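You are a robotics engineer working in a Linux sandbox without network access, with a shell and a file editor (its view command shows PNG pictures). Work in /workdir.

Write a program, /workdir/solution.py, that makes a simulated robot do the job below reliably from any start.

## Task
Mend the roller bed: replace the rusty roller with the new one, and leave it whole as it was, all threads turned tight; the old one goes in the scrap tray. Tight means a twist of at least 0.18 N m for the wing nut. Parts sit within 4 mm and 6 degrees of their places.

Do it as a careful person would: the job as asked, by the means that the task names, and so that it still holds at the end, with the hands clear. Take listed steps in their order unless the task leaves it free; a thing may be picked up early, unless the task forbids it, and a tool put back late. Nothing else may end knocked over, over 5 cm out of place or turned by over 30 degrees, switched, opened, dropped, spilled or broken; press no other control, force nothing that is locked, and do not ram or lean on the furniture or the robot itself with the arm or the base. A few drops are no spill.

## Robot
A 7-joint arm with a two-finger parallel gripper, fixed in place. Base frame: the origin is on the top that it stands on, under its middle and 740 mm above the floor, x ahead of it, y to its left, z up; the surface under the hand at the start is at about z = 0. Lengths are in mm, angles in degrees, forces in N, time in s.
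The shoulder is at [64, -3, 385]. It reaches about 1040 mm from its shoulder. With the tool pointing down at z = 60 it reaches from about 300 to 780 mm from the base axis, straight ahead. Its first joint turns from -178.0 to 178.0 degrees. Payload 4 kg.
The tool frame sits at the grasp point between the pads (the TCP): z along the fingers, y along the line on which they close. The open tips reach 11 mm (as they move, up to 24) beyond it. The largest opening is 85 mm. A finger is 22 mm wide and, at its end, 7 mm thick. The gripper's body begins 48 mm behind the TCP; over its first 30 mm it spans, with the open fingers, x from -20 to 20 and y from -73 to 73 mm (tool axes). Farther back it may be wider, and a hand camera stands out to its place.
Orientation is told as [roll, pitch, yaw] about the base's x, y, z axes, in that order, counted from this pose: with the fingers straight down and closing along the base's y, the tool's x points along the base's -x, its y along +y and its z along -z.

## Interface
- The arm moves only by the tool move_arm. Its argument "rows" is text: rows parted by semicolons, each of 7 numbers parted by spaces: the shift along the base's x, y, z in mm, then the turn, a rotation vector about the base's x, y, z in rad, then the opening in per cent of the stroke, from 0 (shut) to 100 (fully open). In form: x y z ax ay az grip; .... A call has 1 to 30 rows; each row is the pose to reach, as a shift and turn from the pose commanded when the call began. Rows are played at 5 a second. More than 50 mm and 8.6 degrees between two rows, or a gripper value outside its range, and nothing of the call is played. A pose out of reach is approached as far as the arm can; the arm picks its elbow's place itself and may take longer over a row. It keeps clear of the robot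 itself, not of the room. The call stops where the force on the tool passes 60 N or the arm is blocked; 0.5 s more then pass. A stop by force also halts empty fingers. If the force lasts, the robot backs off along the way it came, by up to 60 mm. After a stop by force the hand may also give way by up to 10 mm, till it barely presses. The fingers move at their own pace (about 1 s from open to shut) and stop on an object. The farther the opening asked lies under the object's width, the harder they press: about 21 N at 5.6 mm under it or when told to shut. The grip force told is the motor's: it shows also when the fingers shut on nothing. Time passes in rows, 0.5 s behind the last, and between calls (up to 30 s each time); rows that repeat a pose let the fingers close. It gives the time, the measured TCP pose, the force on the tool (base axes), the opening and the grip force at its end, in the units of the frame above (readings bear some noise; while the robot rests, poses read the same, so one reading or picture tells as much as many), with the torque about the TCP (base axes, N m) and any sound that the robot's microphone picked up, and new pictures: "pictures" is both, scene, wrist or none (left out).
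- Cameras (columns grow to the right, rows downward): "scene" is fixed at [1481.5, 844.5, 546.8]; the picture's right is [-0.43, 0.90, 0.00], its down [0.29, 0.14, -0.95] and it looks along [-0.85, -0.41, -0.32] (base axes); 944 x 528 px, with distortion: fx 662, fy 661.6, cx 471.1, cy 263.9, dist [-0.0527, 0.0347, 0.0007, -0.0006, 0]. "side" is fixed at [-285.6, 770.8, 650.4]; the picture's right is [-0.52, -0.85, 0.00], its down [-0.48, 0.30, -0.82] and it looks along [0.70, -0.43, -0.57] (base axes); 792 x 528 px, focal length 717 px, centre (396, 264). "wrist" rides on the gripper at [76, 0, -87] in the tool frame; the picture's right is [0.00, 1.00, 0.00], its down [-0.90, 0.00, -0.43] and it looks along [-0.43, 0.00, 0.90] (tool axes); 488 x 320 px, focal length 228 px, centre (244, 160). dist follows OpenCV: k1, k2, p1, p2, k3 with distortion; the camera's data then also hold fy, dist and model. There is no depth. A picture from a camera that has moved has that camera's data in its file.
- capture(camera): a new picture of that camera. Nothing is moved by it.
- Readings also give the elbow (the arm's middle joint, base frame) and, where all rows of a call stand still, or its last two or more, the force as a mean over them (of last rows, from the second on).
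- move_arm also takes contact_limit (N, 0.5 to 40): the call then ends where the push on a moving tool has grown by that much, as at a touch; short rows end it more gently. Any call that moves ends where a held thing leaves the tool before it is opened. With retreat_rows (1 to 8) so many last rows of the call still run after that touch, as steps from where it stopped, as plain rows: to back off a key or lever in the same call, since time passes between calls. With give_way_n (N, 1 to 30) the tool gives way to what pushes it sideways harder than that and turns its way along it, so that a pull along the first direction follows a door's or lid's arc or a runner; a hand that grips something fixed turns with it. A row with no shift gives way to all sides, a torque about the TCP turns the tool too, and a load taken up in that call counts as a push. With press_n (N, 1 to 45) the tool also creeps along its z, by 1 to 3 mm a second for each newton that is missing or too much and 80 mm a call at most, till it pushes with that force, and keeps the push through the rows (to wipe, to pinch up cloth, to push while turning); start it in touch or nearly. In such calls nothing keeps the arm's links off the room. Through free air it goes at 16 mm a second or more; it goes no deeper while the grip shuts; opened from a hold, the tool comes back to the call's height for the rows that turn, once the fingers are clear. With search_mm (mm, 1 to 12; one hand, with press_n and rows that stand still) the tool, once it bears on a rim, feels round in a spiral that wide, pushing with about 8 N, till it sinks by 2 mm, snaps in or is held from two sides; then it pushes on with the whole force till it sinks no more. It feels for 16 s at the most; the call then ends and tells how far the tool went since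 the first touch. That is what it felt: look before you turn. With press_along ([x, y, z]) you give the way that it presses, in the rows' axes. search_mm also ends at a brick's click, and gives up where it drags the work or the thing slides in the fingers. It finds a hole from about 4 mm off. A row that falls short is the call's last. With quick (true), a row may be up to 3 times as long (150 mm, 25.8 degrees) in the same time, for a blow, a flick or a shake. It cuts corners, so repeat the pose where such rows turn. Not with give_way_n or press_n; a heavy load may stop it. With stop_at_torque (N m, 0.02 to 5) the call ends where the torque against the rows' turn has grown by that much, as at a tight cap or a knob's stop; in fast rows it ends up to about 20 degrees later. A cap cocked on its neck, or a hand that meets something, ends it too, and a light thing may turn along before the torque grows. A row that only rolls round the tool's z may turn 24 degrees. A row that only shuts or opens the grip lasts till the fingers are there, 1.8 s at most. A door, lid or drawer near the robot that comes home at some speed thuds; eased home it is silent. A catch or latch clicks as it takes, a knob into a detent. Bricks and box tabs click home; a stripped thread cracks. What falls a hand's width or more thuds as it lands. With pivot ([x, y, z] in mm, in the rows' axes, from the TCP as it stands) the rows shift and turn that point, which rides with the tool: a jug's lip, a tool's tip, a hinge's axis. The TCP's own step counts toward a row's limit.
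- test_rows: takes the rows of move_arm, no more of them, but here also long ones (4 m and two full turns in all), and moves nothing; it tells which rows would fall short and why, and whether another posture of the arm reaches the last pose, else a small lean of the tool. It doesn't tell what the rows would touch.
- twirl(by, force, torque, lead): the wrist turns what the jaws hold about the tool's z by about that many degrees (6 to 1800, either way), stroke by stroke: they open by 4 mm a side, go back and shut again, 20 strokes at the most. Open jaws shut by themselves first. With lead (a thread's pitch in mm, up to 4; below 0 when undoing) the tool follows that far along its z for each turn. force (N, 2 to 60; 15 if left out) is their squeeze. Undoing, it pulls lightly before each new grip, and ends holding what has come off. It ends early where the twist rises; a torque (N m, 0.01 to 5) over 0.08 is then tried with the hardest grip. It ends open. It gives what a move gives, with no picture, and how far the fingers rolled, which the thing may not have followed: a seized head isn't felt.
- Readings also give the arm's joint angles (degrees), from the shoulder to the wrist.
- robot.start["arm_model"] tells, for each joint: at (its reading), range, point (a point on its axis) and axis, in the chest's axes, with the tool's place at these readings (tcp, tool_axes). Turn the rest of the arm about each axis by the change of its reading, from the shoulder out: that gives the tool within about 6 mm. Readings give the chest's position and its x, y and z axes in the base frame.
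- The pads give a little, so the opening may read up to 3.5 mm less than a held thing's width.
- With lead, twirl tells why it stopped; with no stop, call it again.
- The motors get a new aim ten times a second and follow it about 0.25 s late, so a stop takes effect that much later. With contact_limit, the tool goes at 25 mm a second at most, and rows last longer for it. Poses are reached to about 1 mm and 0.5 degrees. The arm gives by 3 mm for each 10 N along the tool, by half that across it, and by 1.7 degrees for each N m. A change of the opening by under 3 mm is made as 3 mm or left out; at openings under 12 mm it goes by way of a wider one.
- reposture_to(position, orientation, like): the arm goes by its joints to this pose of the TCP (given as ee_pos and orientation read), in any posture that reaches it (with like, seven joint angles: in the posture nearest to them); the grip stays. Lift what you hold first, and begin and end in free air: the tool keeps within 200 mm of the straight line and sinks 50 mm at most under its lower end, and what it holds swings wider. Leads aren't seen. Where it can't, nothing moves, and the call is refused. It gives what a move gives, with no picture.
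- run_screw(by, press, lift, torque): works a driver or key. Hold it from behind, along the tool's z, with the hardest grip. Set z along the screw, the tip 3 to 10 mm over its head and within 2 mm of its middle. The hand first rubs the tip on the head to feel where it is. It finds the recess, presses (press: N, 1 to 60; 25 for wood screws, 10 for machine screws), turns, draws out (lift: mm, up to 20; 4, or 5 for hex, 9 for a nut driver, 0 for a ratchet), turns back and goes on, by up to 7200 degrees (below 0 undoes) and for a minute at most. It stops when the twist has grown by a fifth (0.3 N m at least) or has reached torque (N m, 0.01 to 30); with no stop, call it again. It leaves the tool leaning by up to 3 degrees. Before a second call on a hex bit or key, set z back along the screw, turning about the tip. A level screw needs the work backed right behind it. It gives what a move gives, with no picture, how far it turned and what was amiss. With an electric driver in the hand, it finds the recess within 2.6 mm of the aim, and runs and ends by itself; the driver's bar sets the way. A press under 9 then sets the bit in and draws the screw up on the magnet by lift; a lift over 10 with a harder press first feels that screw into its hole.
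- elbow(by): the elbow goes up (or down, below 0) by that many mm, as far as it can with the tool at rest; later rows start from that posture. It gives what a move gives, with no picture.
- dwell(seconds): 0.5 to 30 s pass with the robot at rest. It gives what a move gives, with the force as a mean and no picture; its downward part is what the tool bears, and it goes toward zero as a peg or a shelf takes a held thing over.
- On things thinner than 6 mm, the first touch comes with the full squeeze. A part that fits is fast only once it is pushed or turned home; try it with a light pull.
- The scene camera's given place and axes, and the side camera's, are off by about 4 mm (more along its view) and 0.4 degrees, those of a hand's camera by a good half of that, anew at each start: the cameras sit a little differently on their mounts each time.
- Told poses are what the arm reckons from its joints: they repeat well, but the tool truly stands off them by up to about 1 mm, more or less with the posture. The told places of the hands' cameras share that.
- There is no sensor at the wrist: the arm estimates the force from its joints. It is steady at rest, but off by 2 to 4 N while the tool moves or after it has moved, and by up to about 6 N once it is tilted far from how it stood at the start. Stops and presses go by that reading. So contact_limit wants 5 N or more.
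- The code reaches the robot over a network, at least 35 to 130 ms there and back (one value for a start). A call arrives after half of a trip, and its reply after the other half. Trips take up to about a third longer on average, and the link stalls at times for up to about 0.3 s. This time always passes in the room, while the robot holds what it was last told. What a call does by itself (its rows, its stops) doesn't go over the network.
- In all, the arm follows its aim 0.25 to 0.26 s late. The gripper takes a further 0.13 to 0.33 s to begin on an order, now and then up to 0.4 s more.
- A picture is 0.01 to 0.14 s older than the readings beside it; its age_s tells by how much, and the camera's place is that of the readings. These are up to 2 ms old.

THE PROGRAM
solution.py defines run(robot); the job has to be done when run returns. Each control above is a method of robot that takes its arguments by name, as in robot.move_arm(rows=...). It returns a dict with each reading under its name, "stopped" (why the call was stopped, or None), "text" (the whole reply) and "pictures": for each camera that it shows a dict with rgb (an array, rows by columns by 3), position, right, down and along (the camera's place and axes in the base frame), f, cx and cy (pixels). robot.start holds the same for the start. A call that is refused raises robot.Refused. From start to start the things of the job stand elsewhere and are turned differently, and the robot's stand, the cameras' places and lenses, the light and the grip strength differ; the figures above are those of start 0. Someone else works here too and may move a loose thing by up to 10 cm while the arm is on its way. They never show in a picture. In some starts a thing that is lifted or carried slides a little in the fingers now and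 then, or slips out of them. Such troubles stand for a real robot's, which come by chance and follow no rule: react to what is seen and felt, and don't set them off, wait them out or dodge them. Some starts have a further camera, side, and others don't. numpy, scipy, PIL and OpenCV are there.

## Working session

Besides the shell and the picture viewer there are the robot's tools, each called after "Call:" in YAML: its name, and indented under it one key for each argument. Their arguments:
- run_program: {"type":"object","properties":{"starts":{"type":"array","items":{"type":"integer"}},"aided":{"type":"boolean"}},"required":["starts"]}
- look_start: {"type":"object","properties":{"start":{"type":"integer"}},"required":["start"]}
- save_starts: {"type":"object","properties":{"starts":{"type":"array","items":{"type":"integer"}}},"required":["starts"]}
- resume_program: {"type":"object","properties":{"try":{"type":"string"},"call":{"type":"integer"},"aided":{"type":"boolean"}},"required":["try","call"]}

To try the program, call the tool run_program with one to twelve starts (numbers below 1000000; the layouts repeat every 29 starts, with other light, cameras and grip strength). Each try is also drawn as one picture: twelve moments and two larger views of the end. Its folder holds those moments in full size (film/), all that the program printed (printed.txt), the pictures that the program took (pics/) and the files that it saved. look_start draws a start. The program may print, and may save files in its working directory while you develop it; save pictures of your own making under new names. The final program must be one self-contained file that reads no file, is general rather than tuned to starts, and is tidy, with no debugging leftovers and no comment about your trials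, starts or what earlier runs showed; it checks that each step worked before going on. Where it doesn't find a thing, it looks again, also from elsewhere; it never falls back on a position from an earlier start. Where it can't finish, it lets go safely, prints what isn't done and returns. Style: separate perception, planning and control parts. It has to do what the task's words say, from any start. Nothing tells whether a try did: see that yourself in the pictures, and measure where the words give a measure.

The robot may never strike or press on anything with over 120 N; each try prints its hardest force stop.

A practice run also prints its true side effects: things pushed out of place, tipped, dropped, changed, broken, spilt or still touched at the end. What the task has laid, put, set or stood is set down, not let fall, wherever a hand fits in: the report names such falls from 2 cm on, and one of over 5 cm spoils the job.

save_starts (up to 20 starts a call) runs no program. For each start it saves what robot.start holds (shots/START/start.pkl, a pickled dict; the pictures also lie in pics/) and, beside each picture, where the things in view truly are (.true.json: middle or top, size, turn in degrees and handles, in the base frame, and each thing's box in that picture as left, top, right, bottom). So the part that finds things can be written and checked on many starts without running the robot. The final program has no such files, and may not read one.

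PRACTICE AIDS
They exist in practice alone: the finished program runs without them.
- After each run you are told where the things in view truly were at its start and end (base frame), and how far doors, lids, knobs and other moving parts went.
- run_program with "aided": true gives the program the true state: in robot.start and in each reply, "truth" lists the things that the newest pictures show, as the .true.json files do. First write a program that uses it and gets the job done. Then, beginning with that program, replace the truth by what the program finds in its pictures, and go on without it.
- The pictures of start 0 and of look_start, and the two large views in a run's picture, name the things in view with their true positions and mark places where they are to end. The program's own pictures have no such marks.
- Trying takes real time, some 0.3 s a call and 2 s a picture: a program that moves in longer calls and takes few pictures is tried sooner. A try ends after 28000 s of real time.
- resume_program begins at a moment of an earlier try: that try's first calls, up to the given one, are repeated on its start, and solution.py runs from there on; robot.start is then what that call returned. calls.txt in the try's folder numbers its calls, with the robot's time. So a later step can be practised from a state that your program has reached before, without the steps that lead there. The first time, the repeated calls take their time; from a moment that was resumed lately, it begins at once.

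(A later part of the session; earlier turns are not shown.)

```bash
cd /workdir && cat src/20_plan.py
```

```text
# ======================================================================================
# Planning: reach, room and paths
# ======================================================================================

TOOL_DOWN = np.diag([-1.0, 1.0, -1.0])
SHOULDER, UPPER_ARM, FOREARM, WRIST_TO_TCP = np.array([60.0, 0.0, 385.0]), 420.8, 314.4, 309.5
EASY_REACH, MOST_REACH, MOST_WRIST_ANGLE = 700.0, 722.0, 135.0
HOVER = 45.0


def bearing(point):
    return float(np.degrees(np.arctan2(point[1] - SHOULDER[1], point[0] - SHOULDER[0])))


def hand_down(point, heading):
    """The tool pointing down, with its camera side toward `heading`."""
    return Pose(point, turn("z", heading + 180) @ TOOL_DOWN)


def wrist_angle(tool):
    """About how far the last joint stands from the middle of its range."""
    return wrap(tool.yaw - bearing(tool.p))


def wrist_place(tool):
    """Where the wrist is as seen from the shoulder, and how near the robot's body lets it come there."""
    wrist = tool.backed(WRIST_TO_TCP).p
    return wrist - SHOULDER, float(np.interp(bearing(wrist), (45, 115, 150, 180), (262, 330, 330, 300)))


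def wrist_joints(tool, wrist):
    """The angles of the last three joints for a hand that leans far, with the elbow up."""
    reach, out = np.linalg.norm(wrist), np.hypot(*wrist[:2])
    bend = np.arccos((reach ** 2 + FOREARM ** 2 - UPPER_ARM ** 2) / (2 * reach * FOREARM))
    forearm = turn("z", bearing(wrist + SHOULDER)) @ turn("y", np.degrees(np.arctan2(out, wrist[2]) + bend))
    R = forearm.T @ tool.R
    return np.degrees([np.arctan2(R[1, 2], R[0, 2]), np.arccos(R[2, 2]), np.arctan2(R[2, 1], R[2, 0])])


def strain(tool):
    """How hard a pose is for the arm: 0 if easy, infinite if it is out of reach."""
    wrist, least = wrist_place(tool)
    reach, out, angle = np.linalg.norm(wrist), np.hypot(*wrist[:2]), abs(wrist_angle(tool))
    if out < least or reach > MOST_REACH or angle > MOST_WRIST_ANGLE:
        return np.inf
    if tool.tilt < 130:
        twist, bend, roll = np.abs(wrist_joints(tool, wrist))
        if twist > 110 or not 25 < bend < 108 or roll > MOST_WRIST_ANGLE:
            return np.inf
        angle = max(angle, roll)
    return 0.5 * max(0.0, reach - EASY_REACH) + 0.3 * max(0.0, least + 30 - out) + 0.5 * max(0.0, angle - 100)


def within_reach(tool):
    """A pose, shifted in or out as far as the arm needs."""
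    wrist, least = wrist_place(tool)
    out = np.hypot(*wrist[:2])
    wanted = np.clip(out, least - 5, np.sqrt(max((MOST_REACH + 5) ** 2 - wrist[2] ** 2, least ** 2)))
    return tool.shifted(wrist * (1, 1, 0) * (wanted / out - 1))


class Solids:
    """Boxes, stacked for quick tests."""

    def __init__(self, boxes):
        self.centres = np.array([box.frame((box.low + box.high) / 2) for box in boxes])
        self.axes = np.array([box.frame.R for box in boxes])
        self.halves = np.array([(box.high - box.low) / 2 for box in boxes])

    def gap(self, pose, fixed):
        """The least gap between these boxes, riding on a pose, and fixed ones; below 0 if they meet."""
        axes = pose.R @ self.axes
        apart = fixed.centres - pose(self.centres)[:, None]
        cosines = np.abs(axes.transpose(0, 2, 1)[:, None] @ fixed.axes)
        own = np.abs(apart @ axes) - self.halves[:, None] - np.einsum("mfab,fb->mfa", cosines, fixed.halves)
        other = (np.abs(np.einsum("mfi,fib->mfb", apart, fixed.axes)) - fixed.halves
                 - np.einsum("mfab,ma->mfb", cosines, self.halves))
        return float(np.maximum(own.max(-1), other.max(-1)).min())


class World:
    """What is known of the work place."""

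    def __init__(self):
        self.bed = self.bench = None
        self.fixed, self.things, self.blocked = list(STAND_BOXES), [], []

    def boxes(self, *without):
        return self.fixed + [box for thing in self.things if thing not in without for box in thing.boxes]

    def obstacles(self, *without):
        """All that the hand has to keep clear of, the bench top included."""
        return Solids(self.boxes(*without) + [Box.standing(4000, 4000, 0, foot=-100)])


def line(start, end, step=30.0):
    """Poses along a straight move."""
    count = int(max(1, np.ceil(start.distance(end) / step), np.ceil(start.angle(end) / 7)))
    return [start.toward(end, k / count) for k in range(1, count + 1)]


def arc(start, end, step=30.0, bulge=0.0):
    """Poses along a move around the shoulder that turns the wrist the way its range allows."""
    swing = wrap(bearing(end.p) - bearing(start.p))
    spin = swing + wrist_angle(end) - wrist_angle(start)

    def swung(pose, around, about):
        return Pose(SHOULDER + turn("z", around) @ (pose.p - SHOULDER), turn("z", about) @ pose.R)

    rest = swung(end, -swing, -spin)
    radius = max(np.linalg.norm((pose.p - SHOULDER)[:2]) for pose in (start, end))
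    length = np.hypot(start.distance(rest), np.radians(swing) * radius) + 2.5 * abs(bulge)
    count = int(max(1, np.ceil(length / step), np.ceil((abs(spin) + start.angle(rest)) / 7)))
    aside = bulge * np.cross((0, 0, 1), end.p - start.p) / max(start.distance(end), 100)
    return [within_reach(swung(start.toward(rest, t), swing * t, spin * t).shifted(aside * np.sin(np.pi * t)))
            for t in np.arange(1, count + 1) / count]


def cheapest(options, extra):
    """Of (cost, option) pairs, the one whose cost with the dearer test `extra` is least; (inf, None) if none will do."""
    best, least = None, np.inf
    for cost, option in sorted(options, key=lambda pair: pair[0]):
        if cost >= least:
            break
        cost += extra(option)
        if cost < least:
            best, least = option, cost
    return least, best


def tightness(gap, least, easy):
    """The cost of a gap: 0 from `easy` on, infinite below `least`."""
    return np.inf if gap < least else 4.0 * max(0.0, easy - gap)


def plan_route(start, end, riding, obstacles):
    """The legs of a low and free way from one pose to another: up, across and down."""
    riding = Solids(riding)
    wanted = np.clip(min(riding.gap(start, obstacles), riding.gap(end, obstacles)) - 0.5, 4, 10)

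    def across(height, bulge, step):
        return arc(start.at_height(height), end.at_height(height), step, bulge)

    def extra(way):
        poses = [within_reach(start.at_height(way[0]))] + across(*way, 12)
        return 10 * tightness(min(riding.gap(pose, obstacles) for pose in poses), 0, wanted)

    low = max(start.p[2], end.p[2])
    _, way = cheapest([(rise + 0.5 * abs(bulge), (low + rise, bulge)) for rise in range(0, max(int(440 - low), 1), 10)
                       for bulge in (0, -50, 50, -100, 100)], extra)
    if way is None:
        raise Blocked("there is no free way for the hand")
    top_start, top_end = start.at_height(way[0]), end.at_height(way[0])
    legs = [(start, top_start, line(start, top_start)), (top_start, top_end, across(*way, 30)), (top_end, end, line(top_end, end))]
    return [[within_reach(pose) for pose in poses] for begin, finish, poses in legs if not begin.near(finish, 0.2, 0.1)]


def free_height(world, thing, pose):
    """How far over a pose a thing is free of all else, such as a stud that runs through it."""
    body, obstacles = Solids(thing.kind.boxes), world.obstacles(thing)
    return next((height for height in np.arange(35.0, 140.0, 2.0) if body.gap(pose.raised(height), obstacles) > 5), HOVER)


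def open_above(body, pose, obstacles):
    """Whether a body can come straight down to a pose."""
    return all(body.gap(pose.raised(height), obstacles) > 3 for height in (20, 45, 70, 95, 130))


def plan_look(point, distance, heading, riding, obstacles):
    """A pose from which the hand camera sees a point, with the hand as near in line with `heading` as may be."""
    options, riding = [], Solids(riding)
    outward = turn("z", bearing(point))
    for spin, lean, more in itertools.product(range(-180, 180, 30), (0, -12, 12, -24, -36), (0, 40, 80, 130, 200)):
        axes = outward @ turn("y", lean) @ outward.T @ hand_down(point, heading + spin).R
        tool = Pose(point, axes).backed(distance + more)
        options.append((0.2 * abs(wrap(spin, 180)) + 0.02 * abs(wrist_angle(tool)) + 2 * abs(lean) + 0.5 * more + strain(tool), tool))
    return cheapest(options, lambda tool: tightness(riding.gap(tool, obstacles), 12, 12))[1]


# ======================================================================================
# Planning: grips and places
# ======================================================================================

@dataclass
class Grip:
    """A way to take a thing: its pose, turned as its symmetry allows, and its pose in the tool's frame."""
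    pose: Pose
    hold: Pose
    opening: float

    @property
    def tool(self):
        return self.pose @ self.hold.inverse()


def usual_hold(kind, flip=0, along=0.0, higher=0.0, pitch=0.0):
    """A thing's pose in the tool's frame; `flip` is 180 for the hand the other way round."""
    x, y, z = np.add(kind.grip, (along, 0, higher))
    return hand_down((-x if flip and kind.symmetric else x, y, z), flip).turned("y", pitch).inverse()


def usual_opening(kind):
    return kind.width + (14 if kind.round else 18)


def rolled(kind, pose):
    """(cost, pose) for the poses of a thing that differ only by a roller's turn about its axis."""
    return [(1.5 * abs(roll), pose.turned("x", roll)) for roll in (range(-39, 40, 3) if kind.round else [0])]


def alike(kind, pose):
    """(cost, pose) for the poses in which a thing looks the same. Bars keep their way round if they can."""
    flips = [(0, pose)] + [(250 if kind in (GUIDE, BRIDGE) else 10, pose.turned("z", 180))] * kind.symmetric
    return [(cost + more, other) for cost, flipped in flips for more, other in rolled(kind, flipped)]


def level(kind, pose):
    """A roller's pose with its frame turned upright about its axis."""
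    return pose.turned("x", -np.degrees(np.arctan2(pose.R[2, 1], pose.R[2, 2]))) if kind.round else pose


def hand_cost(tool, opening, obstacles, least=1.0):
    """The cost of bringing the open hand to a pose along its axis."""
    hand = Solids(hand_boxes(opening))
    room = min(hand.gap(tool.backed(back), obstacles) + 0.1 * back for back in (0, 15, 30, HOVER))
    return tightness(room, least, 5.0)


def plan_grip(world, thing, onward):
    """The best free grip of a thing, or None. `onward(hold)` is the cost of what is to follow."""
    kind, obstacles, options, later = thing.kind, world.obstacles(thing), [], {}
    for flip, along, higher, pitch in itertools.product((0, 180), [0] if thing.seated else kind.shifts,
                                                        (0, 5) if kind.round else (0, 2.5), (0, -10, 10, -20, 20)):
        hold = usual_hold(kind, flip, along, higher, pitch)
        tool = hold.inverse()
        for cost, pose in rolled(kind, thing.pose):
            cost += abs(along) * (1 if kind.round else 4) + higher * (2 if kind.round else 20) + 2.5 * abs(pitch)
            cost += strain(pose @ tool) + strain((pose @ tool).backed(HOVER))
            options += [(cost + 2 * less, Grip(pose, hold, usual_opening(kind) - less)) for less in (0, 4, 8)]

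    def extra(grip):
        cost = hand_cost(grip.tool, grip.opening, obstacles)
        if cost < np.inf and grip.hold not in later:
            later[grip.hold] = min(400.0, onward(grip.hold))
        return cost + later.get(grip.hold, 0.0)

    return cheapest(options, extra)[1]


def plan_setting(world, thing, hold, goal):
    """The cost and the pose, alike to `goal`, in which a held thing is best set down."""
    obstacles, tool = world.obstacles(thing), hold.inverse()
    options = [(cost + strain(pose @ tool) + strain((pose @ tool).raised(70)), pose) for cost, pose in alike(thing.kind, goal)]
    return cheapest(options, lambda pose: hand_cost(pose @ tool, thing.kind.width + 10, obstacles, least=-2.5))


def tipping_hold(kind, hold):
    """For a toppled part in the hand: where it will stand, in the tool's frame, if let go well past its tipping point."""
    down = -kind.standing.R[2]
    spin = Rotation.from_rotvec(np.radians(30) * np.cross((0, 0, 1), down)).as_matrix()
    return hold @ kind.standing @ Pose().swung(kind.standing.p[2] * down, spin).inverse()


def tipping_cost(kind, hold):
    """Infinite if the leaning hand would meet the bench before the toppled part does."""
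    hand = moved(hand_boxes(kind.width), tipping_hold(kind, hold).inverse())
    return tightness(min(box.points()[:, 2].min() for box in hand), -2, 0)


def free_places(world, thing, kind, near, boxes, step, yaws):
    """(cost, level pose) for the places on the bench that have room for a thing.

    They are to be near, and the way there is to lead over bare bench, where a slip does no harm.
    """
    bench, bed = world.bench, moved([Box.standing(GUIDE_SIZE[0], 2 * RAIL_Y, RAIL_TOP)], world.bed)
    room, edge = bench.room_map(boxes + bed), bench.distance_map(bench.top)
    unsafe = ((bench.room_map(world.boxes(thing) + bed) < 20) | (edge < 35)).astype(np.float32)
    centres = disc(world.bed.p, 460, step)
    centres = centres[(read(room, bench.cells(centres)) > 15) & (read(edge, bench.cells(centres)) > 20)]
    ways = near.p + (centres - near.p)[:, None] * np.linspace(0, 1, 24)[:, None]
    far = np.linalg.norm((centres - near.p)[:, :2], axis=1) * (1 + 2.5 * read(unsafe, bench.cells(ways)).mean(1))
    poses = with_yaws(centres, near.yaw + yaws)
    half = np.max([box.points().max(0) for box in kind.boxes], 0)
    spine = bench.cells(placed(poses, grid(np.linspace(-1, 1, 13) * (half[0] - half[1] / 2), [0], [0])))
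    spare_room, spare_edge = (read(distances, spine).min(1) - half[1] for distances in (room, edge))
    bare = read(bench.bare.astype(np.float32), spine).mean(1)
    costs = (np.add.outer(far, 0.6 * np.abs(yaws)).ravel()
             + 4 * np.maximum(0, 32 - spare_room) + 4 * np.maximum(0, 50 - spare_edge) + 400 * (1 - bare))
    fit = (spare_room > 7) & (spare_edge > 12) & (bare > 0.6)
    return zip(costs[fit], poses[fit])


def plan_parking(world, thing, kind, near, holds):
    """A place on the bench where a thing, in one of the holds, can be set down as this kind; None if there is none.

    It leaves room for the others and for the hand at each of them.
    """
    others = [other for other in world.things if other is not thing]
    waiting = [box for other in others if other.parking for box in moved(other.kind.boxes, other.parking)]
    hands = Solids([box for other in others if other.kind.width for pose in (other.pose, other.parking) if pose
                    for box in moved(finger_boxes(usual_opening(other.kind)), pose @ usual_hold(other.kind).inverse())])
    boxes = world.boxes(*([] if thing.seated else [thing])) + waiting + world.blocked
    obstacles, on_the_way = Solids(boxes), world.obstacles(*[other for other in world.things if other.seated], thing)
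    body, hand = Solids(kind.boxes), Solids(hand_boxes(usual_opening(kind)))
    tools = [(cost, hold.inverse(), Solids(hand_boxes(kind.width) + moved(kind.boxes, hold))) for cost, hold in holds]

    def extra(row):
        pose, least = Pose.flat(*row, kind.lying_z), np.inf
        for cost, tool, riding in tools:
            there = pose @ tool
            cost += 2 * strain(there)
            if cost >= least or strain(there.raised(130)) == np.inf:
                continue
            if body.gap(pose, hands) < 5 or not open_above(body, pose, obstacles):
                break
            drawn_back = there.shifted(-30 * there.R[:, 2] * (1, 1, 0))
            cost += tightness(min(hand.gap(at, obstacles) for at in (there, drawn_back, there.raised(HOVER))), 6, 20)
            if cost < least and thing.seated:
                way = arc((near.at_height(STUD_TOP + 10) @ tool), there.raised(STUD_TOP + 10), 25)
                cost += 150 * any(riding.gap(at, on_the_way) < 5 for at in way)
            least = min(least, cost)
        return least

    step, yaws = (8, np.arange(-120, 121, 30 if kind is NUT else 7.5)) if thing.seated else (16, np.arange(-180, 180, 15))
    _, best = cheapest(free_places(world, thing, kind, near, boxes, step, yaws), extra)
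    return None if best is None else Pose.flat(*best, kind.lying_z)


def plan_waiting(world, thing):
    """Where a part that is to come off the bed will wait."""
    holds = [(8 * abs(pitch), usual_hold(thing.kind, flip, pitch=pitch)) for flip in (0, 180) for pitch in (0, -20, 20)]
    holds = [(cost + strain(thing.pose @ hold.inverse()), hold) for cost, hold in holds]
    place = plan_parking(world, thing, thing.kind, thing.pose, [pair for pair in holds if pair[0] < np.inf])
    if place is None:
        raise Trouble(f"there is no free place for the {thing.kind.name}")
    return place


def plan_scrapping(world, roller, hold, tray):
    """The cost and the pose in which a held roller is let go in the tray, as low as the leaning hand allows."""
    hand, body, tool = Solids(hand_boxes(roller.kind.width + 8)), Solids(ROLLER_BOXES), hold.inverse()
    obstacles, around, walls = world.obstacles(roller), Solids(world.boxes(roller, tray)), Solids(tray.boxes[:4])
    options = []
    for along, across, yaw in itertools.product((0, -8, 8, -16, 16, -22, 22), range(-32, 33, 8), (0, -10, 10)):
        goal = tray.pose @ Pose.flat(along, across, yaw, TRAY_FLOOR + ROLLER_RADIUS)
        cost = abs(along) + 0.5 * abs(across) + 2 * abs(yaw) + tightness(body.gap(goal, walls), 2.5, 12)
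        if cost < np.inf and open_above(body, goal, around):
            options += [(cost + more + strain(pose @ tool) + strain((pose @ tool).raised(HOVER)), pose)
                        for more, pose in alike(roller.kind, goal)]
    options = [(cost + 4 * lift, pose.raised(lift)) for cost, pose in options if cost < np.inf for lift in range(0, 18, 2)]
    return cheapest(options, lambda pose: tightness(hand.gap(pose @ tool, obstacles), 1.5, 3))
```

```bash
cd /workdir && cat src/30_control.py src/40_hand.py
```

```text
# ======================================================================================
# Control
# ======================================================================================

def tool_pose(reading):
    R = Rotation.from_euler("xyz", reading["orientation"], degrees=True).as_matrix()
    return Pose(reading["ee_pos"], R @ TOOL_DOWN)


class Arm:
    """Moves the tool to poses in the base frame. `pose` is where it is, `aim` where it was told to be."""

    STROKE, MOST_ROWS = 85.0, 30
    STILL = (np.zeros(3), np.zeros(3))

    def __init__(self, robot):
        self.robot, self.mount = robot, np.zeros(6)
        self.note(robot.start)
        self.aim, self.samples = self.pose, 1
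        self.opening = min(self.width, self.STROKE)

    def note(self, reading):
        self.reading, self.pose = reading, tool_pose(reading)
        self.width, self.lift, self.twist = reading["gripper_width"], reading["force"][2], reading["wrist_torque"][2]

    def play(self, steps, **options):
        """One call; steps are (shift, rotation vector) from the aim. True if the last one was reached."""
        grip = float(np.clip(100 * self.opening / self.STROKE, 0, 100))
        rows = ";".join(" ".join(f"{v:.4f}" for v in (*shift, *spin, grip)) for shift, spin in steps)
        self.note(self.robot.move_arm(rows=rows, **options))
        shift, spin = steps[-1]
        goal = Pose(self.aim.p + shift, Rotation.from_rotvec(spin).as_matrix() @ self.aim.R)
        stopped = self.reading["stopped"]
        if not stopped and goal.near(self.pose, 10, 5):
            self.aim = goal
            return True
        if "row's line" in (stopped or "") and np.any(shift):
            self.aim = self.aim.toward(goal, np.dot(self.pose.p - self.aim.p, shift) / np.dot(shift, shift))
        else:
            self.aim, self.samples = self.pose, 1
        return False

    def settle(self):
        """After a move through free air: let the measured pose correct what is known of the aim."""
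        self.samples = min(self.samples + 1, 6)
        self.aim = self.aim.toward(self.pose, 1 / self.samples)

    def follow(self, poses, **options):
        """Pass through closely spaced poses. True if the last one was reached."""
        poses = list(poses)
        while poses:
            steps = []
            while poses and len(steps) < self.MOST_ROWS and (not steps or self.aim.angle(poses[0]) < 170):
                pose = poses.pop(0)
                steps.append((pose.p - self.aim.p, Rotation.from_matrix(pose.R @ self.aim.R.T).as_rotvec()))
            if not self.play(steps, **options):
                return False
        return True

    def move(self, target):
        return self.follow(line(self.aim, target))

    def feel(self, target, force):
        """Move straight and slowly, stopping at a push of this force. True if the target was reached."""
        return self.follow(line(self.aim, target), contact_limit=force)

    def roll(self, degrees, rise=0.0, step=20.0, **options):
        """Turn the upright tool about its axis, anticlockwise from above. True if it got all the way."""
        count = int(np.ceil(abs(degrees) / step))
        return self.play([(np.array([0, 0, rise * t]), np.array([0, 0, np.radians(degrees * t)]))
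                          for t in np.arange(1, count + 1) / count], **options)

    def seek_hole(self, force, spread):
        """Press down and feel round in a spiral till what is held sinks in."""
        self.play([self.STILL] * 2, press_n=force, search_mm=spread)
        self.aim, self.samples = self.pose, 0

    def set_opening(self, opening):
        """Drive the fingers to an opening and wait till they rest; returns their width."""
        self.opening = opening
        for _ in range(3):
            before = self.width
            self.play([self.STILL])
            if abs(self.width - opening) < 3.5 or abs(self.width - before) < 0.3 or (opening == 0 and self.gripping):
                break
        return self.width

    @property
    def gripping(self):
        return self.reading["grip_force"] > 12

    def look(self):
        """What the hand camera sees past the fingers."""
        self.play([self.STILL], pictures="wrist")
        return View(self.reading["pictures"]["wrist"], self.mount).behind(moved(finger_boxes(self.width), self.pose), wholly=True)

    def fixed_views(self):
        """New pictures of the cameras in the room."""
        return [View(self.robot.capture(camera=name)["pictures"][name]) for name in self.robot.start["pictures"] if name != "wrist"]


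# ======================================================================================
# Skills: looking, taking and putting
# ======================================================================================

class Worker:
    """Handles things with the arm, checks each step and keeps the world up to date."""

    TOUCH, PUSH, PULL = 8.0, 12.0, 25.0
    NUDGES = [(0, 0, 0), (0, 0, 0), (0.9, 0, 0), (-0.9, 0, 0), (0, 0.9, 0), (0, -0.9, 0), (0, 0, 0.5), (0, 0, -0.5),
              (1.8, 0, 0), (-1.8, 0, 0), (0, 1.8, 0), (0, -1.8, 0)]

    def __init__(self, arm, world):
        self.arm, self.world = arm, world
        self.held = self.hold = None

    # ---- moving ----

    @property
    def held_pose(self):
        return level(self.held.kind, self.arm.pose @ self.hold)

    def riding(self):
        return hand_boxes(self.arm.width) + (moved(self.held.kind.boxes, self.hold) if self.held else [])

    def release(self):
        """Note that the held thing is out of the hand, and lies on the bench under it."""
        thing, pose = self.held, self.held_pose
        thing.pose, self.held = Pose.flat(*pose.p[:2], pose.yaw, thing.kind.lying_z), None
        return thing

    def check_hold(self):
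        if self.held and self.arm.width < self.held.kind.width - 5:
            raise Lost(self.release())

    def travel(self, target):
        for leg in plan_route(self.arm.aim, target, self.riding(), self.world.obstacles(self.held)):
            arrived = self.arm.follow(leg)
            self.check_hold()
            if not arrived:
                raise Blocked("the hand did not get through")
            self.arm.settle()

    def feel(self, target, force):
        arrived = self.arm.feel(target, force)
        self.check_hold()
        return arrived

    def back_off(self):
        """Draw the hand back from what it is at; if it is not carrying anything, it opens first."""
        arm = self.arm
        if not self.held and arm.opening == 0:
            arm.set_opening(min(arm.width + 12, Arm.STROKE))
        arm.feel(within_reach(arm.aim.raised(HOVER) if self.held else arm.aim.backed(HOVER)), self.PULL)

    # ---- looking ----

    def look_for(self, thing):
        """A view that heeds what all else that is known hides."""
        view = self.arm.look().behind(self.world.boxes(thing, self.held))
        self.check_hold()
        return view.behind(moved(self.held.kind.boxes, self.held_pose), wholly=True) if self.held else view

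    def look_from(self, point, distance, heading, thing):
        """A view of a point from about this distance, or None if the hand cannot get there."""
        tool = plan_look(point, distance, heading, self.riding(), self.world.obstacles(self.held))
        if tool is None:
            return None
        try:
            self.travel(tool)
        except Blocked:
            return None
        return self.look_for(thing)

    def locate(self, thing):
        """Find a thing that is not where it was: from above that place, from higher up, then from all around."""
        kind, last = thing.kind.upright or thing.kind, thing.pose
        first, close, spread = (190, 110, 20) if kind is NUT else (280, 190, 60)
        looks = [(last.p * (1, 1, 0), first, 170), (last.p * (1, 1, 0), 330, 300)]
        looks += [(self.world.bed(offset), first + 30, 220) for offset in grid((0, -260, 260), (-130, 190), [0])]
        if not self.held:
            self.arm.set_opening(Arm.STROKE)
        for point, distance, radius in looks:
            view = self.look_from(point, distance, last.yaw + 90, thing)
            seen = view and search_fallen([view], kind, point, radius)
            if not seen or seen.quality < 0.55:
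                continue
            views = [self.look_from(seen.pose.p, close, seen.pose.yaw + angle, thing) for angle in (90, 30)]
            seen = search_fallen([other for other in views if other] + [view], kind, seen.pose.p, spread)
            if seen and seen.quality > SURE:
                turned = seen.kind.symmetric and abs(wrap(seen.pose.yaw - last.yaw)) > 90
                thing.kind, thing.pose, thing.lost = seen.kind, level(seen.kind, seen.pose.turned("z", 180 * turned)), False
                if thing.seat and self.in_seat(thing, thing.pose):
                    thing.pose = thing.seat
                return
        raise Trouble(f"the {kind.name} is nowhere to be seen")

    @staticmethod
    def in_seat(thing, pose):
        pose = level(thing.kind, pose.turned("z", 180 * (abs(wrap(pose.yaw - thing.seat.yaw)) > 90)))
        return pose.near(thing.seat, 5 if thing.kind.round else 3.5, 4)

    def inspect(self):
        """See how the held thing lies in the fingers now. False if that is not clear."""
        view = self.arm.look()
        self.check_hold()
        hold = None if self.held.kind.upright else find_in_hand(view, self.arm.pose, self.held.kind, self.hold)
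        self.hold = hold or self.hold
        return hold is not None

    # ---- taking ----

    def still_there(self, thing, grip, distance):
        """Look at a thing that is about to be taken, and correct the grip if it lies nearly as expected."""
        if thing.seated:
            return True
        seen = recheck([self.look_for(thing)], thing.kind, grip.pose)
        if seen is None or not seen.near(grip.pose, distance, 30 if thing.kind is NUT else 6):
            return False
        grip.pose, thing.pose = seen, level(thing.kind, seen)
        return True

    def take(self, thing, onward):
        """Grip a thing and lift it clear. `onward(hold)` is the cost of what is to follow."""
        arm, grip = self.arm, plan_grip(self.world, thing, onward)
        if grip is None:
            raise Trouble(f"the hand cannot get at the {thing.kind.name}")
        arm.set_opening(grip.opening)
        self.travel(grip.tool.backed(HOVER))
        if not self.still_there(thing, grip, 7):
            raise Lost(thing)
        arm.move(grip.tool.backed(HOVER - 10))
        arm.feel(grip.tool, self.PUSH)
        if arm.pose.distance(grip.tool) > 3.5 or not self.still_there(thing, grip, 4):
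            raise Lost(thing)
        if abs(arm.set_opening(0) - thing.kind.width) > 3:
            raise Lost(thing)
        self.held, self.hold = thing, arm.pose.inverse() @ grip.pose
        self.inspect()
        self.lift()

    def lift(self):
        thing, start = self.held, self.arm.aim
        height, thing.pose = free_height(self.world, thing, thing.pose), copy.copy(thing.pose)
        for x, y, _ in self.NUDGES:
            if self.feel(start.shifted((x, y, height)), self.PULL):
                if not self.inspect():
                    self.feel(within_reach(self.arm.aim.raised(15)), self.PULL)
                return
            self.arm.move(self.arm.aim.raised(-2))
        self.arm.feel(start, self.TOUCH)
        self.held = None
        raise Lost(thing)

    # ---- putting ----

    def let_go(self, spare=10.0):
        """Open the fingers a little and draw the hand back; returns the pose in which the thing was left."""
        pose, thing = self.held_pose, self.release()
        self.arm.set_opening(thing.kind.width + spare)
        self.arm.move(within_reach(self.arm.aim.backed(HOVER)))
        return pose

    def hover_over(self, goal, height):
        """Bring the held thing over a goal; returns the pose, alike to the goal, that it is to take, or None."""
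        _, pose = plan_setting(self.world, self.held, self.hold, goal)
        if pose:
            self.travel((pose @ self.hold.inverse()).raised(height))
        return pose

    def touch_down(self, tool):
        """Lower the hand to about a pose, till it meets something."""
        for _ in range(3):
            if self.feel(tool.raised(-4), self.TOUCH) or self.arm.pose.p[2] < tool.p[2] + 1.5:
                return

    def park(self):
        """Set the held thing down on a free place of the bench."""
        thing = self.held
        for _ in range(4):
            thing.parking = thing.parking or plan_parking(self.world, thing, thing.kind, self.held_pose, [(0, self.hold)])
            if thing.parking is None:
                break
            pose = self.hover_over(thing.parking, HOVER)
            if pose:
                self.inspect()
                tool = pose @ self.hold.inverse()
                self.arm.move(tool.raised(HOVER - 5))
                self.touch_down(tool)
                self.inspect()
                if self.held_pose.p[2] < pose.p[2] + (12 if thing.kind.name == NUT.name else 5):
                    self.let_go()
                    return
                self.feel(tool.raised(HOVER), self.PULL)
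                self.world.blocked += moved(thing.kind.boxes, thing.parking)
            thing.parking = None
        raise Trouble(f"the {thing.kind.name} could not be set down")

    def stand_up(self, thing):
        """Take a part that lies on its side, lean the hand and let the part tip onto its foot."""
        arm, kind = self.arm, thing.kind
        self.take(thing, lambda hold: tipping_cost(kind, hold))
        if tipping_cost(kind, self.hold) == np.inf:
            thing.parking = plan_parking(self.world, thing, kind, thing.pose.turned("z", 180), [(0, self.hold)])
            self.park()
            return
        hold = tipping_hold(kind, self.hold)
        thing.parking = plan_parking(self.world, thing, kind.upright, thing.pose @ kind.standing, [(0, hold)])
        if thing.parking is None:
            raise Trouble(f"there is no room to stand the {kind.name} up")
        tool = thing.parking @ hold.inverse()
        self.travel(tool.raised(HOVER))
        self.touch_down(tool)
        self.release()
        arm.set_opening(kind.width + 7)
        arm.feel(arm.aim.shifted(-30 * tool.R[:, 2] * (1, 1, 0) + (0, 0, 2)), self.PULL)
        arm.feel(within_reach(arm.aim.raised(HOVER)), self.PULL)
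        thing.pose = thing.parking
        self.locate(thing)

    def insert(self):
        """Lower the held part into its seat on the bed and let it go there."""
        thing = self.held
        height = above = free_height(self.world, thing, thing.seat)
        pose = self.hover_over(thing.seat, height + 3)
        if pose is None:
            raise Setback(f"the {thing.kind.name} cannot be fitted as it is held")
        for x, y, yaw in self.NUDGES:
            self.inspect()
            tool = (pose @ Pose.flat(x, y, yaw)) @ self.hold.inverse()
            self.feel(tool.raised(above), self.PULL)
            self.feel(tool.raised(-4), self.PUSH)
            self.inspect()
            above = self.held_pose.p[2] - pose.p[2]
            if above < 2.5:
                thing.pose = self.let_go()
                return
            above += 4
            self.feel(self.arm.aim.raised(4), self.PULL)
        self.feel((pose @ self.hold.inverse()).raised(height - HOVER), self.PULL)
        raise Setback(f"the {thing.kind.name} does not go into its seat")

    def see_again(self, thing):
        """Where a thing that has just been let go is seen to lie."""
        pose, quality = fit_edges([self.arm.look()], thing.kind.outline, thing.pose, (4, 4, 4, 0, 2, 2))
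        if quality < 0.55:
            raise Lost(thing)
        return pose
```

```bash
cd /workdir && cat src/45_nuts.py src/50_job.py
```

```text
# ======================================================================================
# Skills: the wing nuts
# ======================================================================================

class NutTurner:
    """Turns a wing nut on its stud in half turns of the wrist, gripping the hub along the wings."""

    SWING, OPENING = 90.0, 50.0
    THREAD_ANGLE = 360 * (THREAD_TOP - BRIDGE_TOP) / PITCH
    AIMED_TWIST, LEAST_TWIST = 0.6, 0.35

    def __init__(self, worker, nut):
        self.worker, self.arm, self.nut = worker, worker.arm, nut

    def tool_at(self, angle, foot):
        """The tool at a wrist angle, on the nut with its foot at this height."""
        stud = self.nut.seat.p
        return hand_down((stud[0], stud[1], max(foot, stud[2]) + NUT.grip[2]), bearing(stud) + angle)

    @property
    def on_stud(self):
        return self.nut.pose.distance(self.nut.seat) < THREAD_TOP - BRIDGE_TOP + 1

    def grip(self):
        if not 13 < self.arm.set_opening(0) < NUT_SIZE[0] + 3:
            raise Lost(self.nut)

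    def reach(self):
        """Come down on the nut on its stud and grip it."""
        arm, worker, foot = self.arm, self.worker, self.nut.pose.p[2]
        arm.set_opening(self.OPENING)
        worker.travel(self.tool_at(0, foot).raised(HOVER))
        wings = find_wings(arm.look(), self.nut.pose)
        tool = self.tool_at(wrap(wings - bearing(self.nut.seat.p) + 10, 180) - 10, foot)
        worker.travel(tool.raised(HOVER))
        arm.feel(tool, worker.PUSH)
        if arm.pose.distance(tool) > 3.5:
            raise Blocked("the fingers do not get down to the wing nut")
        self.grip()

    def felt_on_stud(self):
        """Whether a nut that was lost over its stud has fallen onto it."""
        nut, last = self.nut, self.nut.pose
        if np.linalg.norm((last.p - nut.seat.p)[:2]) > 25:
            return False
        try:
            nut.pose, nut.lost = nut.seat.at_height(THREAD_TOP), False
            self.reach()
        except Setback:
            nut.pose, nut.lost = last, True
        self.worker.back_off()
        return not nut.lost

    def regrip(self, angle, foot):
        """Let go, turn the wrist back to an angle and take the nut again."""
        self.worker.held = None
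        self.arm.set_opening(self.OPENING)
        if self.arm.roll(angle - wrist_angle(self.arm.aim)):
            self.arm.settle()
        self.arm.move(self.tool_at(angle, foot))
        self.grip()

    def rises(self):
        """Whether the nut follows a light pull; if it does not, the hand goes back down."""
        arm, aim, before = self.arm, self.arm.aim, self.arm.pose.p[2]
        for pull in (3, 5.5, 8):
            arm.move(aim.raised(pull))
            if arm.pose.p[2] - before > 1.5:
                return True
            if arm.lift < -4:
                break
        arm.move(aim)
        return False

    def undo(self):
        """Turn the nut off its thread and lift it off the stud."""
        arm, foot = self.arm, self.nut.pose.p[2]
        self.reach()
        for stroke in range(int(2 * self.THREAD_ANGLE / 180)):
            angle = self.SWING - wrist_angle(arm.aim)
            if not arm.roll(angle, PITCH * angle / 360, step=20 if stroke else 10, stop_at_torque=2.0):
                raise Trouble("the wing nut is seized")
            foot = min(foot + PITCH * angle / 360, THREAD_TOP)
            self.nut.pose = self.nut.seat.at_height(foot)
            if foot > THREAD_TOP - 2.3 and self.rises() and self.lift_off():
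                return
            self.regrip(-self.SWING, foot)
        raise Trouble("the wing nut does not come off")

    def lift_off(self):
        worker, aim = self.worker, self.arm.aim
        worker.held, worker.hold = self.nut, usual_hold(NUT)
        if worker.feel(aim.at_height(STUD_TOP + 12 + NUT.grip[2]), worker.PUSH):
            return True
        self.arm.move(aim.raised(-3))
        return False

    def bring(self):
        """Take the nut, from the bench or where it lies loose on its stud, and hold it over the thread."""
        worker = self.worker
        if self.on_stud:
            self.reach()
            worker.held, worker.hold = self.nut, usual_hold(NUT)
            return
        worker.take(self.nut, lambda hold: 0.0)
        heading = (self.tool_at(self.SWING, THREAD_TOP) @ worker.hold).yaw
        if not worker.hover_over(Pose.flat(*self.nut.seat.p[:2], heading, THREAD_TOP), STUD_TOP + 12 - THREAD_TOP):
            raise Setback("the wing nut cannot be put on as it is held")

    def swing_to(self, angle, sink=0.0):
        """Turn the hand about the stud."""
        start, shares = self.arm.aim, np.linspace(0, 1, 25)[1:]
        by = angle - wrist_angle(start)
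        if abs(by) > 20:
            self.arm.follow([start.swung(self.nut.seat.p, turn("z", by * t)).raised(-sink * t) for t in shares], stop_at_torque=0.6)
        self.worker.check_hold()

    def put_on(self):
        """Feel the nut down onto its thread and turn it till the thread has caught."""
        arm, worker = self.arm, self.worker
        self.bring()
        for _ in range(3):
            self.swing_to(self.SWING)
            tool = arm.aim.raised(THREAD_TOP - worker.held_pose.p[2])
            worker.feel(tool.raised(-3), worker.TOUCH)
            if arm.pose.p[2] > tool.p[2] + 2:
                worker.feel(arm.aim.raised(-4), worker.TOUCH)
            if arm.pose.p[2] > tool.p[2] + 3.5:
                arm.seek_hole(worker.TOUCH, 6)
            self.swing_to(-self.SWING, sink=PITCH)
            if not self.rises():
                worker.held, self.nut.pose = None, self.nut.seat.at_height(THREAD_TOP)
                return
        raise Setback("the wing nut does not catch the thread")

    def tighten(self):
        """Turn a nut that has caught down the thread till it is tight."""
        arm, turned = self.arm, 90.0
        while turned < 2 * self.THREAD_ANGLE:
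            self.regrip(self.SWING, THREAD_TOP - PITCH * turned / 360)
            step = 20 if turned < 0.8 * self.THREAD_ANGLE else 8
            arm.roll(-2 * self.SWING, -PITCH / 2, step, stop_at_torque=0.45)
            while arm.twist < self.AIMED_TWIST and wrist_angle(arm.aim) > 5 - self.SWING:
                arm.roll(-5, stop_at_torque=0.5)
            turned += self.SWING - wrist_angle(arm.aim)
            if arm.twist >= self.AIMED_TWIST:
                held_against = arm.twist
                arm.set_opening(self.OPENING)
                if held_against - arm.twist > self.LEAST_TWIST:
                    arm.move(arm.aim.raised(HOVER))
                    if turned < 0.7 * self.THREAD_ANGLE:
                        raise Trouble("the wing nut jams before it is down")
                    self.nut.pose = self.nut.seat
                    return
        raise Trouble("the wing nut does not get tight")


# ======================================================================================
# The job
# ======================================================================================

class Job:
    OVERVIEW_Z = 370.0

    def __init__(self, robot):
        self.arm, self.world = Arm(robot), World()
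        self.worker = Worker(self.arm, self.world)
        self.nuts, self.guides = [], []
        self.bridge = self.rusty = self.new = self.tray = None

    # ---- taking stock ----

    def overview(self, point, angle):
        """A view from high over a point, or None if the arm cannot get there."""
        arm = self.arm
        outward = unit((point - SHOULDER) * (1, 1, 0))
        radius = np.clip(np.linalg.norm((point - SHOULDER)[:2]), 330, 630)
        tool = hand_down(SHOULDER + radius * outward, bearing(point) + angle).at_height(self.OVERVIEW_Z)
        if not (arm.move(within_reach(arm.aim.at_height(self.OVERVIEW_Z))) and arm.follow(arc(arm.aim, tool, 45))):
            return None
        arm.settle()
        return arm.look()

    def first_sight_of_bed(self):
        arm = self.arm
        views = [View(picture) for picture in arm.robot.start["pictures"].values()]
        for _ in range(2):
            places = [pose.p for pose in spot_bed(views)[:3]]
            places += [SHOULDER + turn("z", swing) @ (arm.aim.p - SHOULDER) for swing in (0, -25, 25)]
            for place in places:
                view = self.overview(place, 0)
                bed = view and find_bed(view)
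                if bed:
                    return bed
            views = arm.fixed_views()
        raise Trouble("the roller bed is nowhere to be seen")

    def find_around_bed(self, views, kind, needed):
        """A thing that stands around the bed; if it is needed and not in the views, look from other places."""
        bed, known = self.world.bed, self.world.boxes()
        pose = search([view.behind(known) for view in views], kind, bed.p, 560 if kind is TRAY else 460)
        for x, y, angle in [(x, y, angle) for y, angle in ((120, 90), (-80, -90)) for x in (330, -330)] if needed else ():
            view = None if pose else self.overview(bed((x, y, 0)), angle)
            views += [view] if view else []
            pose = pose or (view and search([view.behind(known) for view in views[::-1]], kind, bed((x, y, 0)), 330))
        if needed and not pose:
            raise Trouble(f"the {kind.name} is nowhere to be seen")
        return pose and Thing(kind, pose)

    def survey(self):
        """Find the bed and all around it, and plan where the parts that come off will wait."""
        arm, world = self.arm, self.world
        arm.set_opening(Arm.STROKE)
        bed = self.first_sight_of_bed()
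        views = [view for view in (self.overview(bed.p, angle) for angle in (-95, 0, 95)) if view]
        bed, arm.mount = calibrate(views, bed)
        self.take_stock(views, bed)
        for nut, angle in zip(self.nuts, (70, -70)):
            self.worker.travel(hand_down(nut.pose.p + (0, 0, 60), bearing(nut.pose.p) + angle))
            views.append(arm.look())
        bed, arm.mount = calibrate(views, bed)
        self.take_stock(views, bed)
        world.bench = Bench(views, bed)
        for thing in self.guides + [self.bridge] + self.nuts:
            thing.parking = plan_waiting(world, thing)

    def take_stock(self, views, bed):
        def part(kind, x, y, yaw, z):
            seat = bed @ Pose.flat(x, y, yaw, z)
            return Thing(kind, seat, seat)

        world, slot = self.world, find_rusty_slot(views, bed)
        self.nuts = [part(NUT, 0, y, 0, BRIDGE_TOP) for y in (-RAIL_Y, RAIL_Y)]
        self.guides = [part(GUIDE, 0, y, 0, RAIL_TOP) for y in (-RAIL_Y, RAIL_Y)]
        self.bridge, self.rusty = part(BRIDGE, 0, 0, 90, GUIDE_TOP), part(RUSTY_ROLLER, slot, 0, 90, SLOT_Z)
        world.bed, world.things = bed, self.nuts + self.guides + [self.bridge, self.rusty]
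        world.fixed = STAND_BOXES + moved(FRAME_BOXES, bed)
        world.fixed += [box for x in SLOTS_X if x != slot for box in part(NEW_ROLLER, x, 0, 90, SLOT_Z).boxes]
        found = {}
        for kind in (LEAFLET, TRAY, NEW_ROLLER, REST):
            found[kind] = self.find_around_bed(views, kind, needed=kind in (TRAY, NEW_ROLLER))
            world.things += [found[kind]] if found[kind] else []
        self.tray, self.new = found[TRAY], found[NEW_ROLLER]
        self.new.seat = self.rusty.seat
        if not found[REST] and self.new.pose.p[2] > ROLLER_RADIUS + 4:
            world.things.append(Thing(REST, self.new.pose.at_height(0)))

    # ---- the steps ----

    def persist(self, thing, step):
        """Do a step till it has worked. After a setback, first find the thing again and stand it up."""
        worker, setback = self.worker, None
        for _ in range(10):
            try:
                if worker.held:
                    worker.park()
                if thing.lost and not (thing.kind is NUT and NutTurner(worker, thing).felt_on_stud()):
                    worker.locate(thing)
                if thing.kind.upright:
                    worker.stand_up(thing)
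                else:
                    step(thing)
                    return
            except Setback as latest:
                setback = latest
                worker.back_off()
        raise Trouble(setback or f"the {thing.kind.name} does not stand up")

    def setting_cost(self, thing, goal):
        return lambda hold: plan_setting(self.world, thing, hold, goal)[0] if goal else 0.0

    def remove(self, thing):
        turner = NutTurner(self.worker, thing)
        if thing.parking and thing.pose.near(thing.parking, 20, 45 if thing.kind is NUT else 5):
            return
        if thing.kind is NUT and turner.on_stud:
            turner.undo()
        else:
            self.worker.take(thing, self.setting_cost(thing, thing.parking))
        self.worker.park()

    def in_tray(self, pose):
        ends = self.tray.pose.local(pose(grid((-ROLLER_BODY / 2, ROLLER_BODY / 2), [0], [0])))
        return bool(np.all(np.abs(ends) < np.multiply(TRAY_SIZE, (0.5, 0.5, 0.9))))

    def scrap(self, roller):
        if not self.in_tray(roller.pose):
            self.worker.take(roller, lambda hold: plan_scrapping(self.world, roller, hold, self.tray)[0])
            self.lay_in_tray(roller)
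            roller.pose = self.worker.see_again(roller)
            if not self.in_tray(roller.pose):
                raise Lost(roller)

    def lay_in_tray(self, roller):
        arm, worker, tray = self.arm, self.worker, self.tray
        for _ in range(4):
            _, pose = plan_scrapping(self.world, roller, worker.hold, tray)
            if pose is None:
                break
            worker.travel((pose @ worker.hold.inverse()).raised(HOVER))
            seen = recheck([worker.look_for(tray)], TRAY, tray.pose)
            if seen and seen.near(tray.pose, 4, 2):
                worker.inspect()
                tool = pose @ worker.hold.inverse()
                worker.feel(tool, worker.TOUCH)
                if arm.pose.p[2] > tool.p[2] + 2:
                    worker.feel(tool, worker.TOUCH)
                worker.inspect()
                if worker.held_pose.near(level(roller.kind, pose), 7, 5):
                    worker.let_go(spare=8)
                    roller.pose = level(roller.kind, pose).at_height(TRAY_FLOOR + ROLLER_RADIUS)
                    return
                worker.feel(tool.raised(HOVER), worker.PULL)
            if seen:
                tray.pose = seen
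            else:
                worker.locate(tray)
        raise Setback("the rusty roller could not be laid in the tray")

    def fit(self, thing):
        worker = self.worker
        if not thing.seated:
            worker.take(thing, self.setting_cost(thing, thing.seat))
            worker.insert()
            if not worker.in_seat(thing, worker.see_again(thing)):
                raise Lost(thing)
        thing.pose, thing.parking = thing.seat, None

    def fasten(self, nut):
        turner = NutTurner(self.worker, nut)
        turner.put_on()
        turner.tighten()
        nut.parking = None

    def steps(self):
        """What is to be done, in order: (in words, thing, step)."""
        return ([("take off a wing nut", nut, self.remove) for nut in self.nuts]
                + [("take off the bridge", self.bridge, self.remove)]
                + [("take off a side guide", guide, self.remove) for guide in self.guides]
                + [("lay the rusty roller in the scrap tray", self.rusty, self.scrap),
                   ("fit the new roller", self.new, self.fit)]
                + [("put back a side guide", guide, self.fit) for guide in self.guides]
                + [("put back the bridge", self.bridge, self.fit)]
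                + [("turn a wing nut on and tight", nut, self.fasten) for nut in self.nuts])

    def withdraw(self):
        """Set down what is held, open the fingers and take the hand up and clear."""
        arm, worker = self.arm, self.worker
        try:
            if worker.held:
                worker.park()
        except Trouble:
            arm.feel(arm.aim.at_height(NUT.grip[2]), worker.TOUCH)
        worker.held = None
        worker.back_off()
        arm.move(within_reach(arm.aim.at_height(max(arm.aim.p[2], 260))))

    def run(self):
        to_do = [("find the things and mend the bed",)]
        try:
            self.survey()
            to_do = self.steps()
            while to_do:
                self.persist(*to_do[0][1:])
                to_do.pop(0)
        except (Trouble, self.arm.robot.Refused) as trouble:
            print(f"Stopped: {trouble}. Not done: " + "; ".join(step[0] for step in to_do) + ".")
        else:
            print("The roller bed is mended.")
        self.withdraw()


def run(robot):
    Job(robot).run()
```

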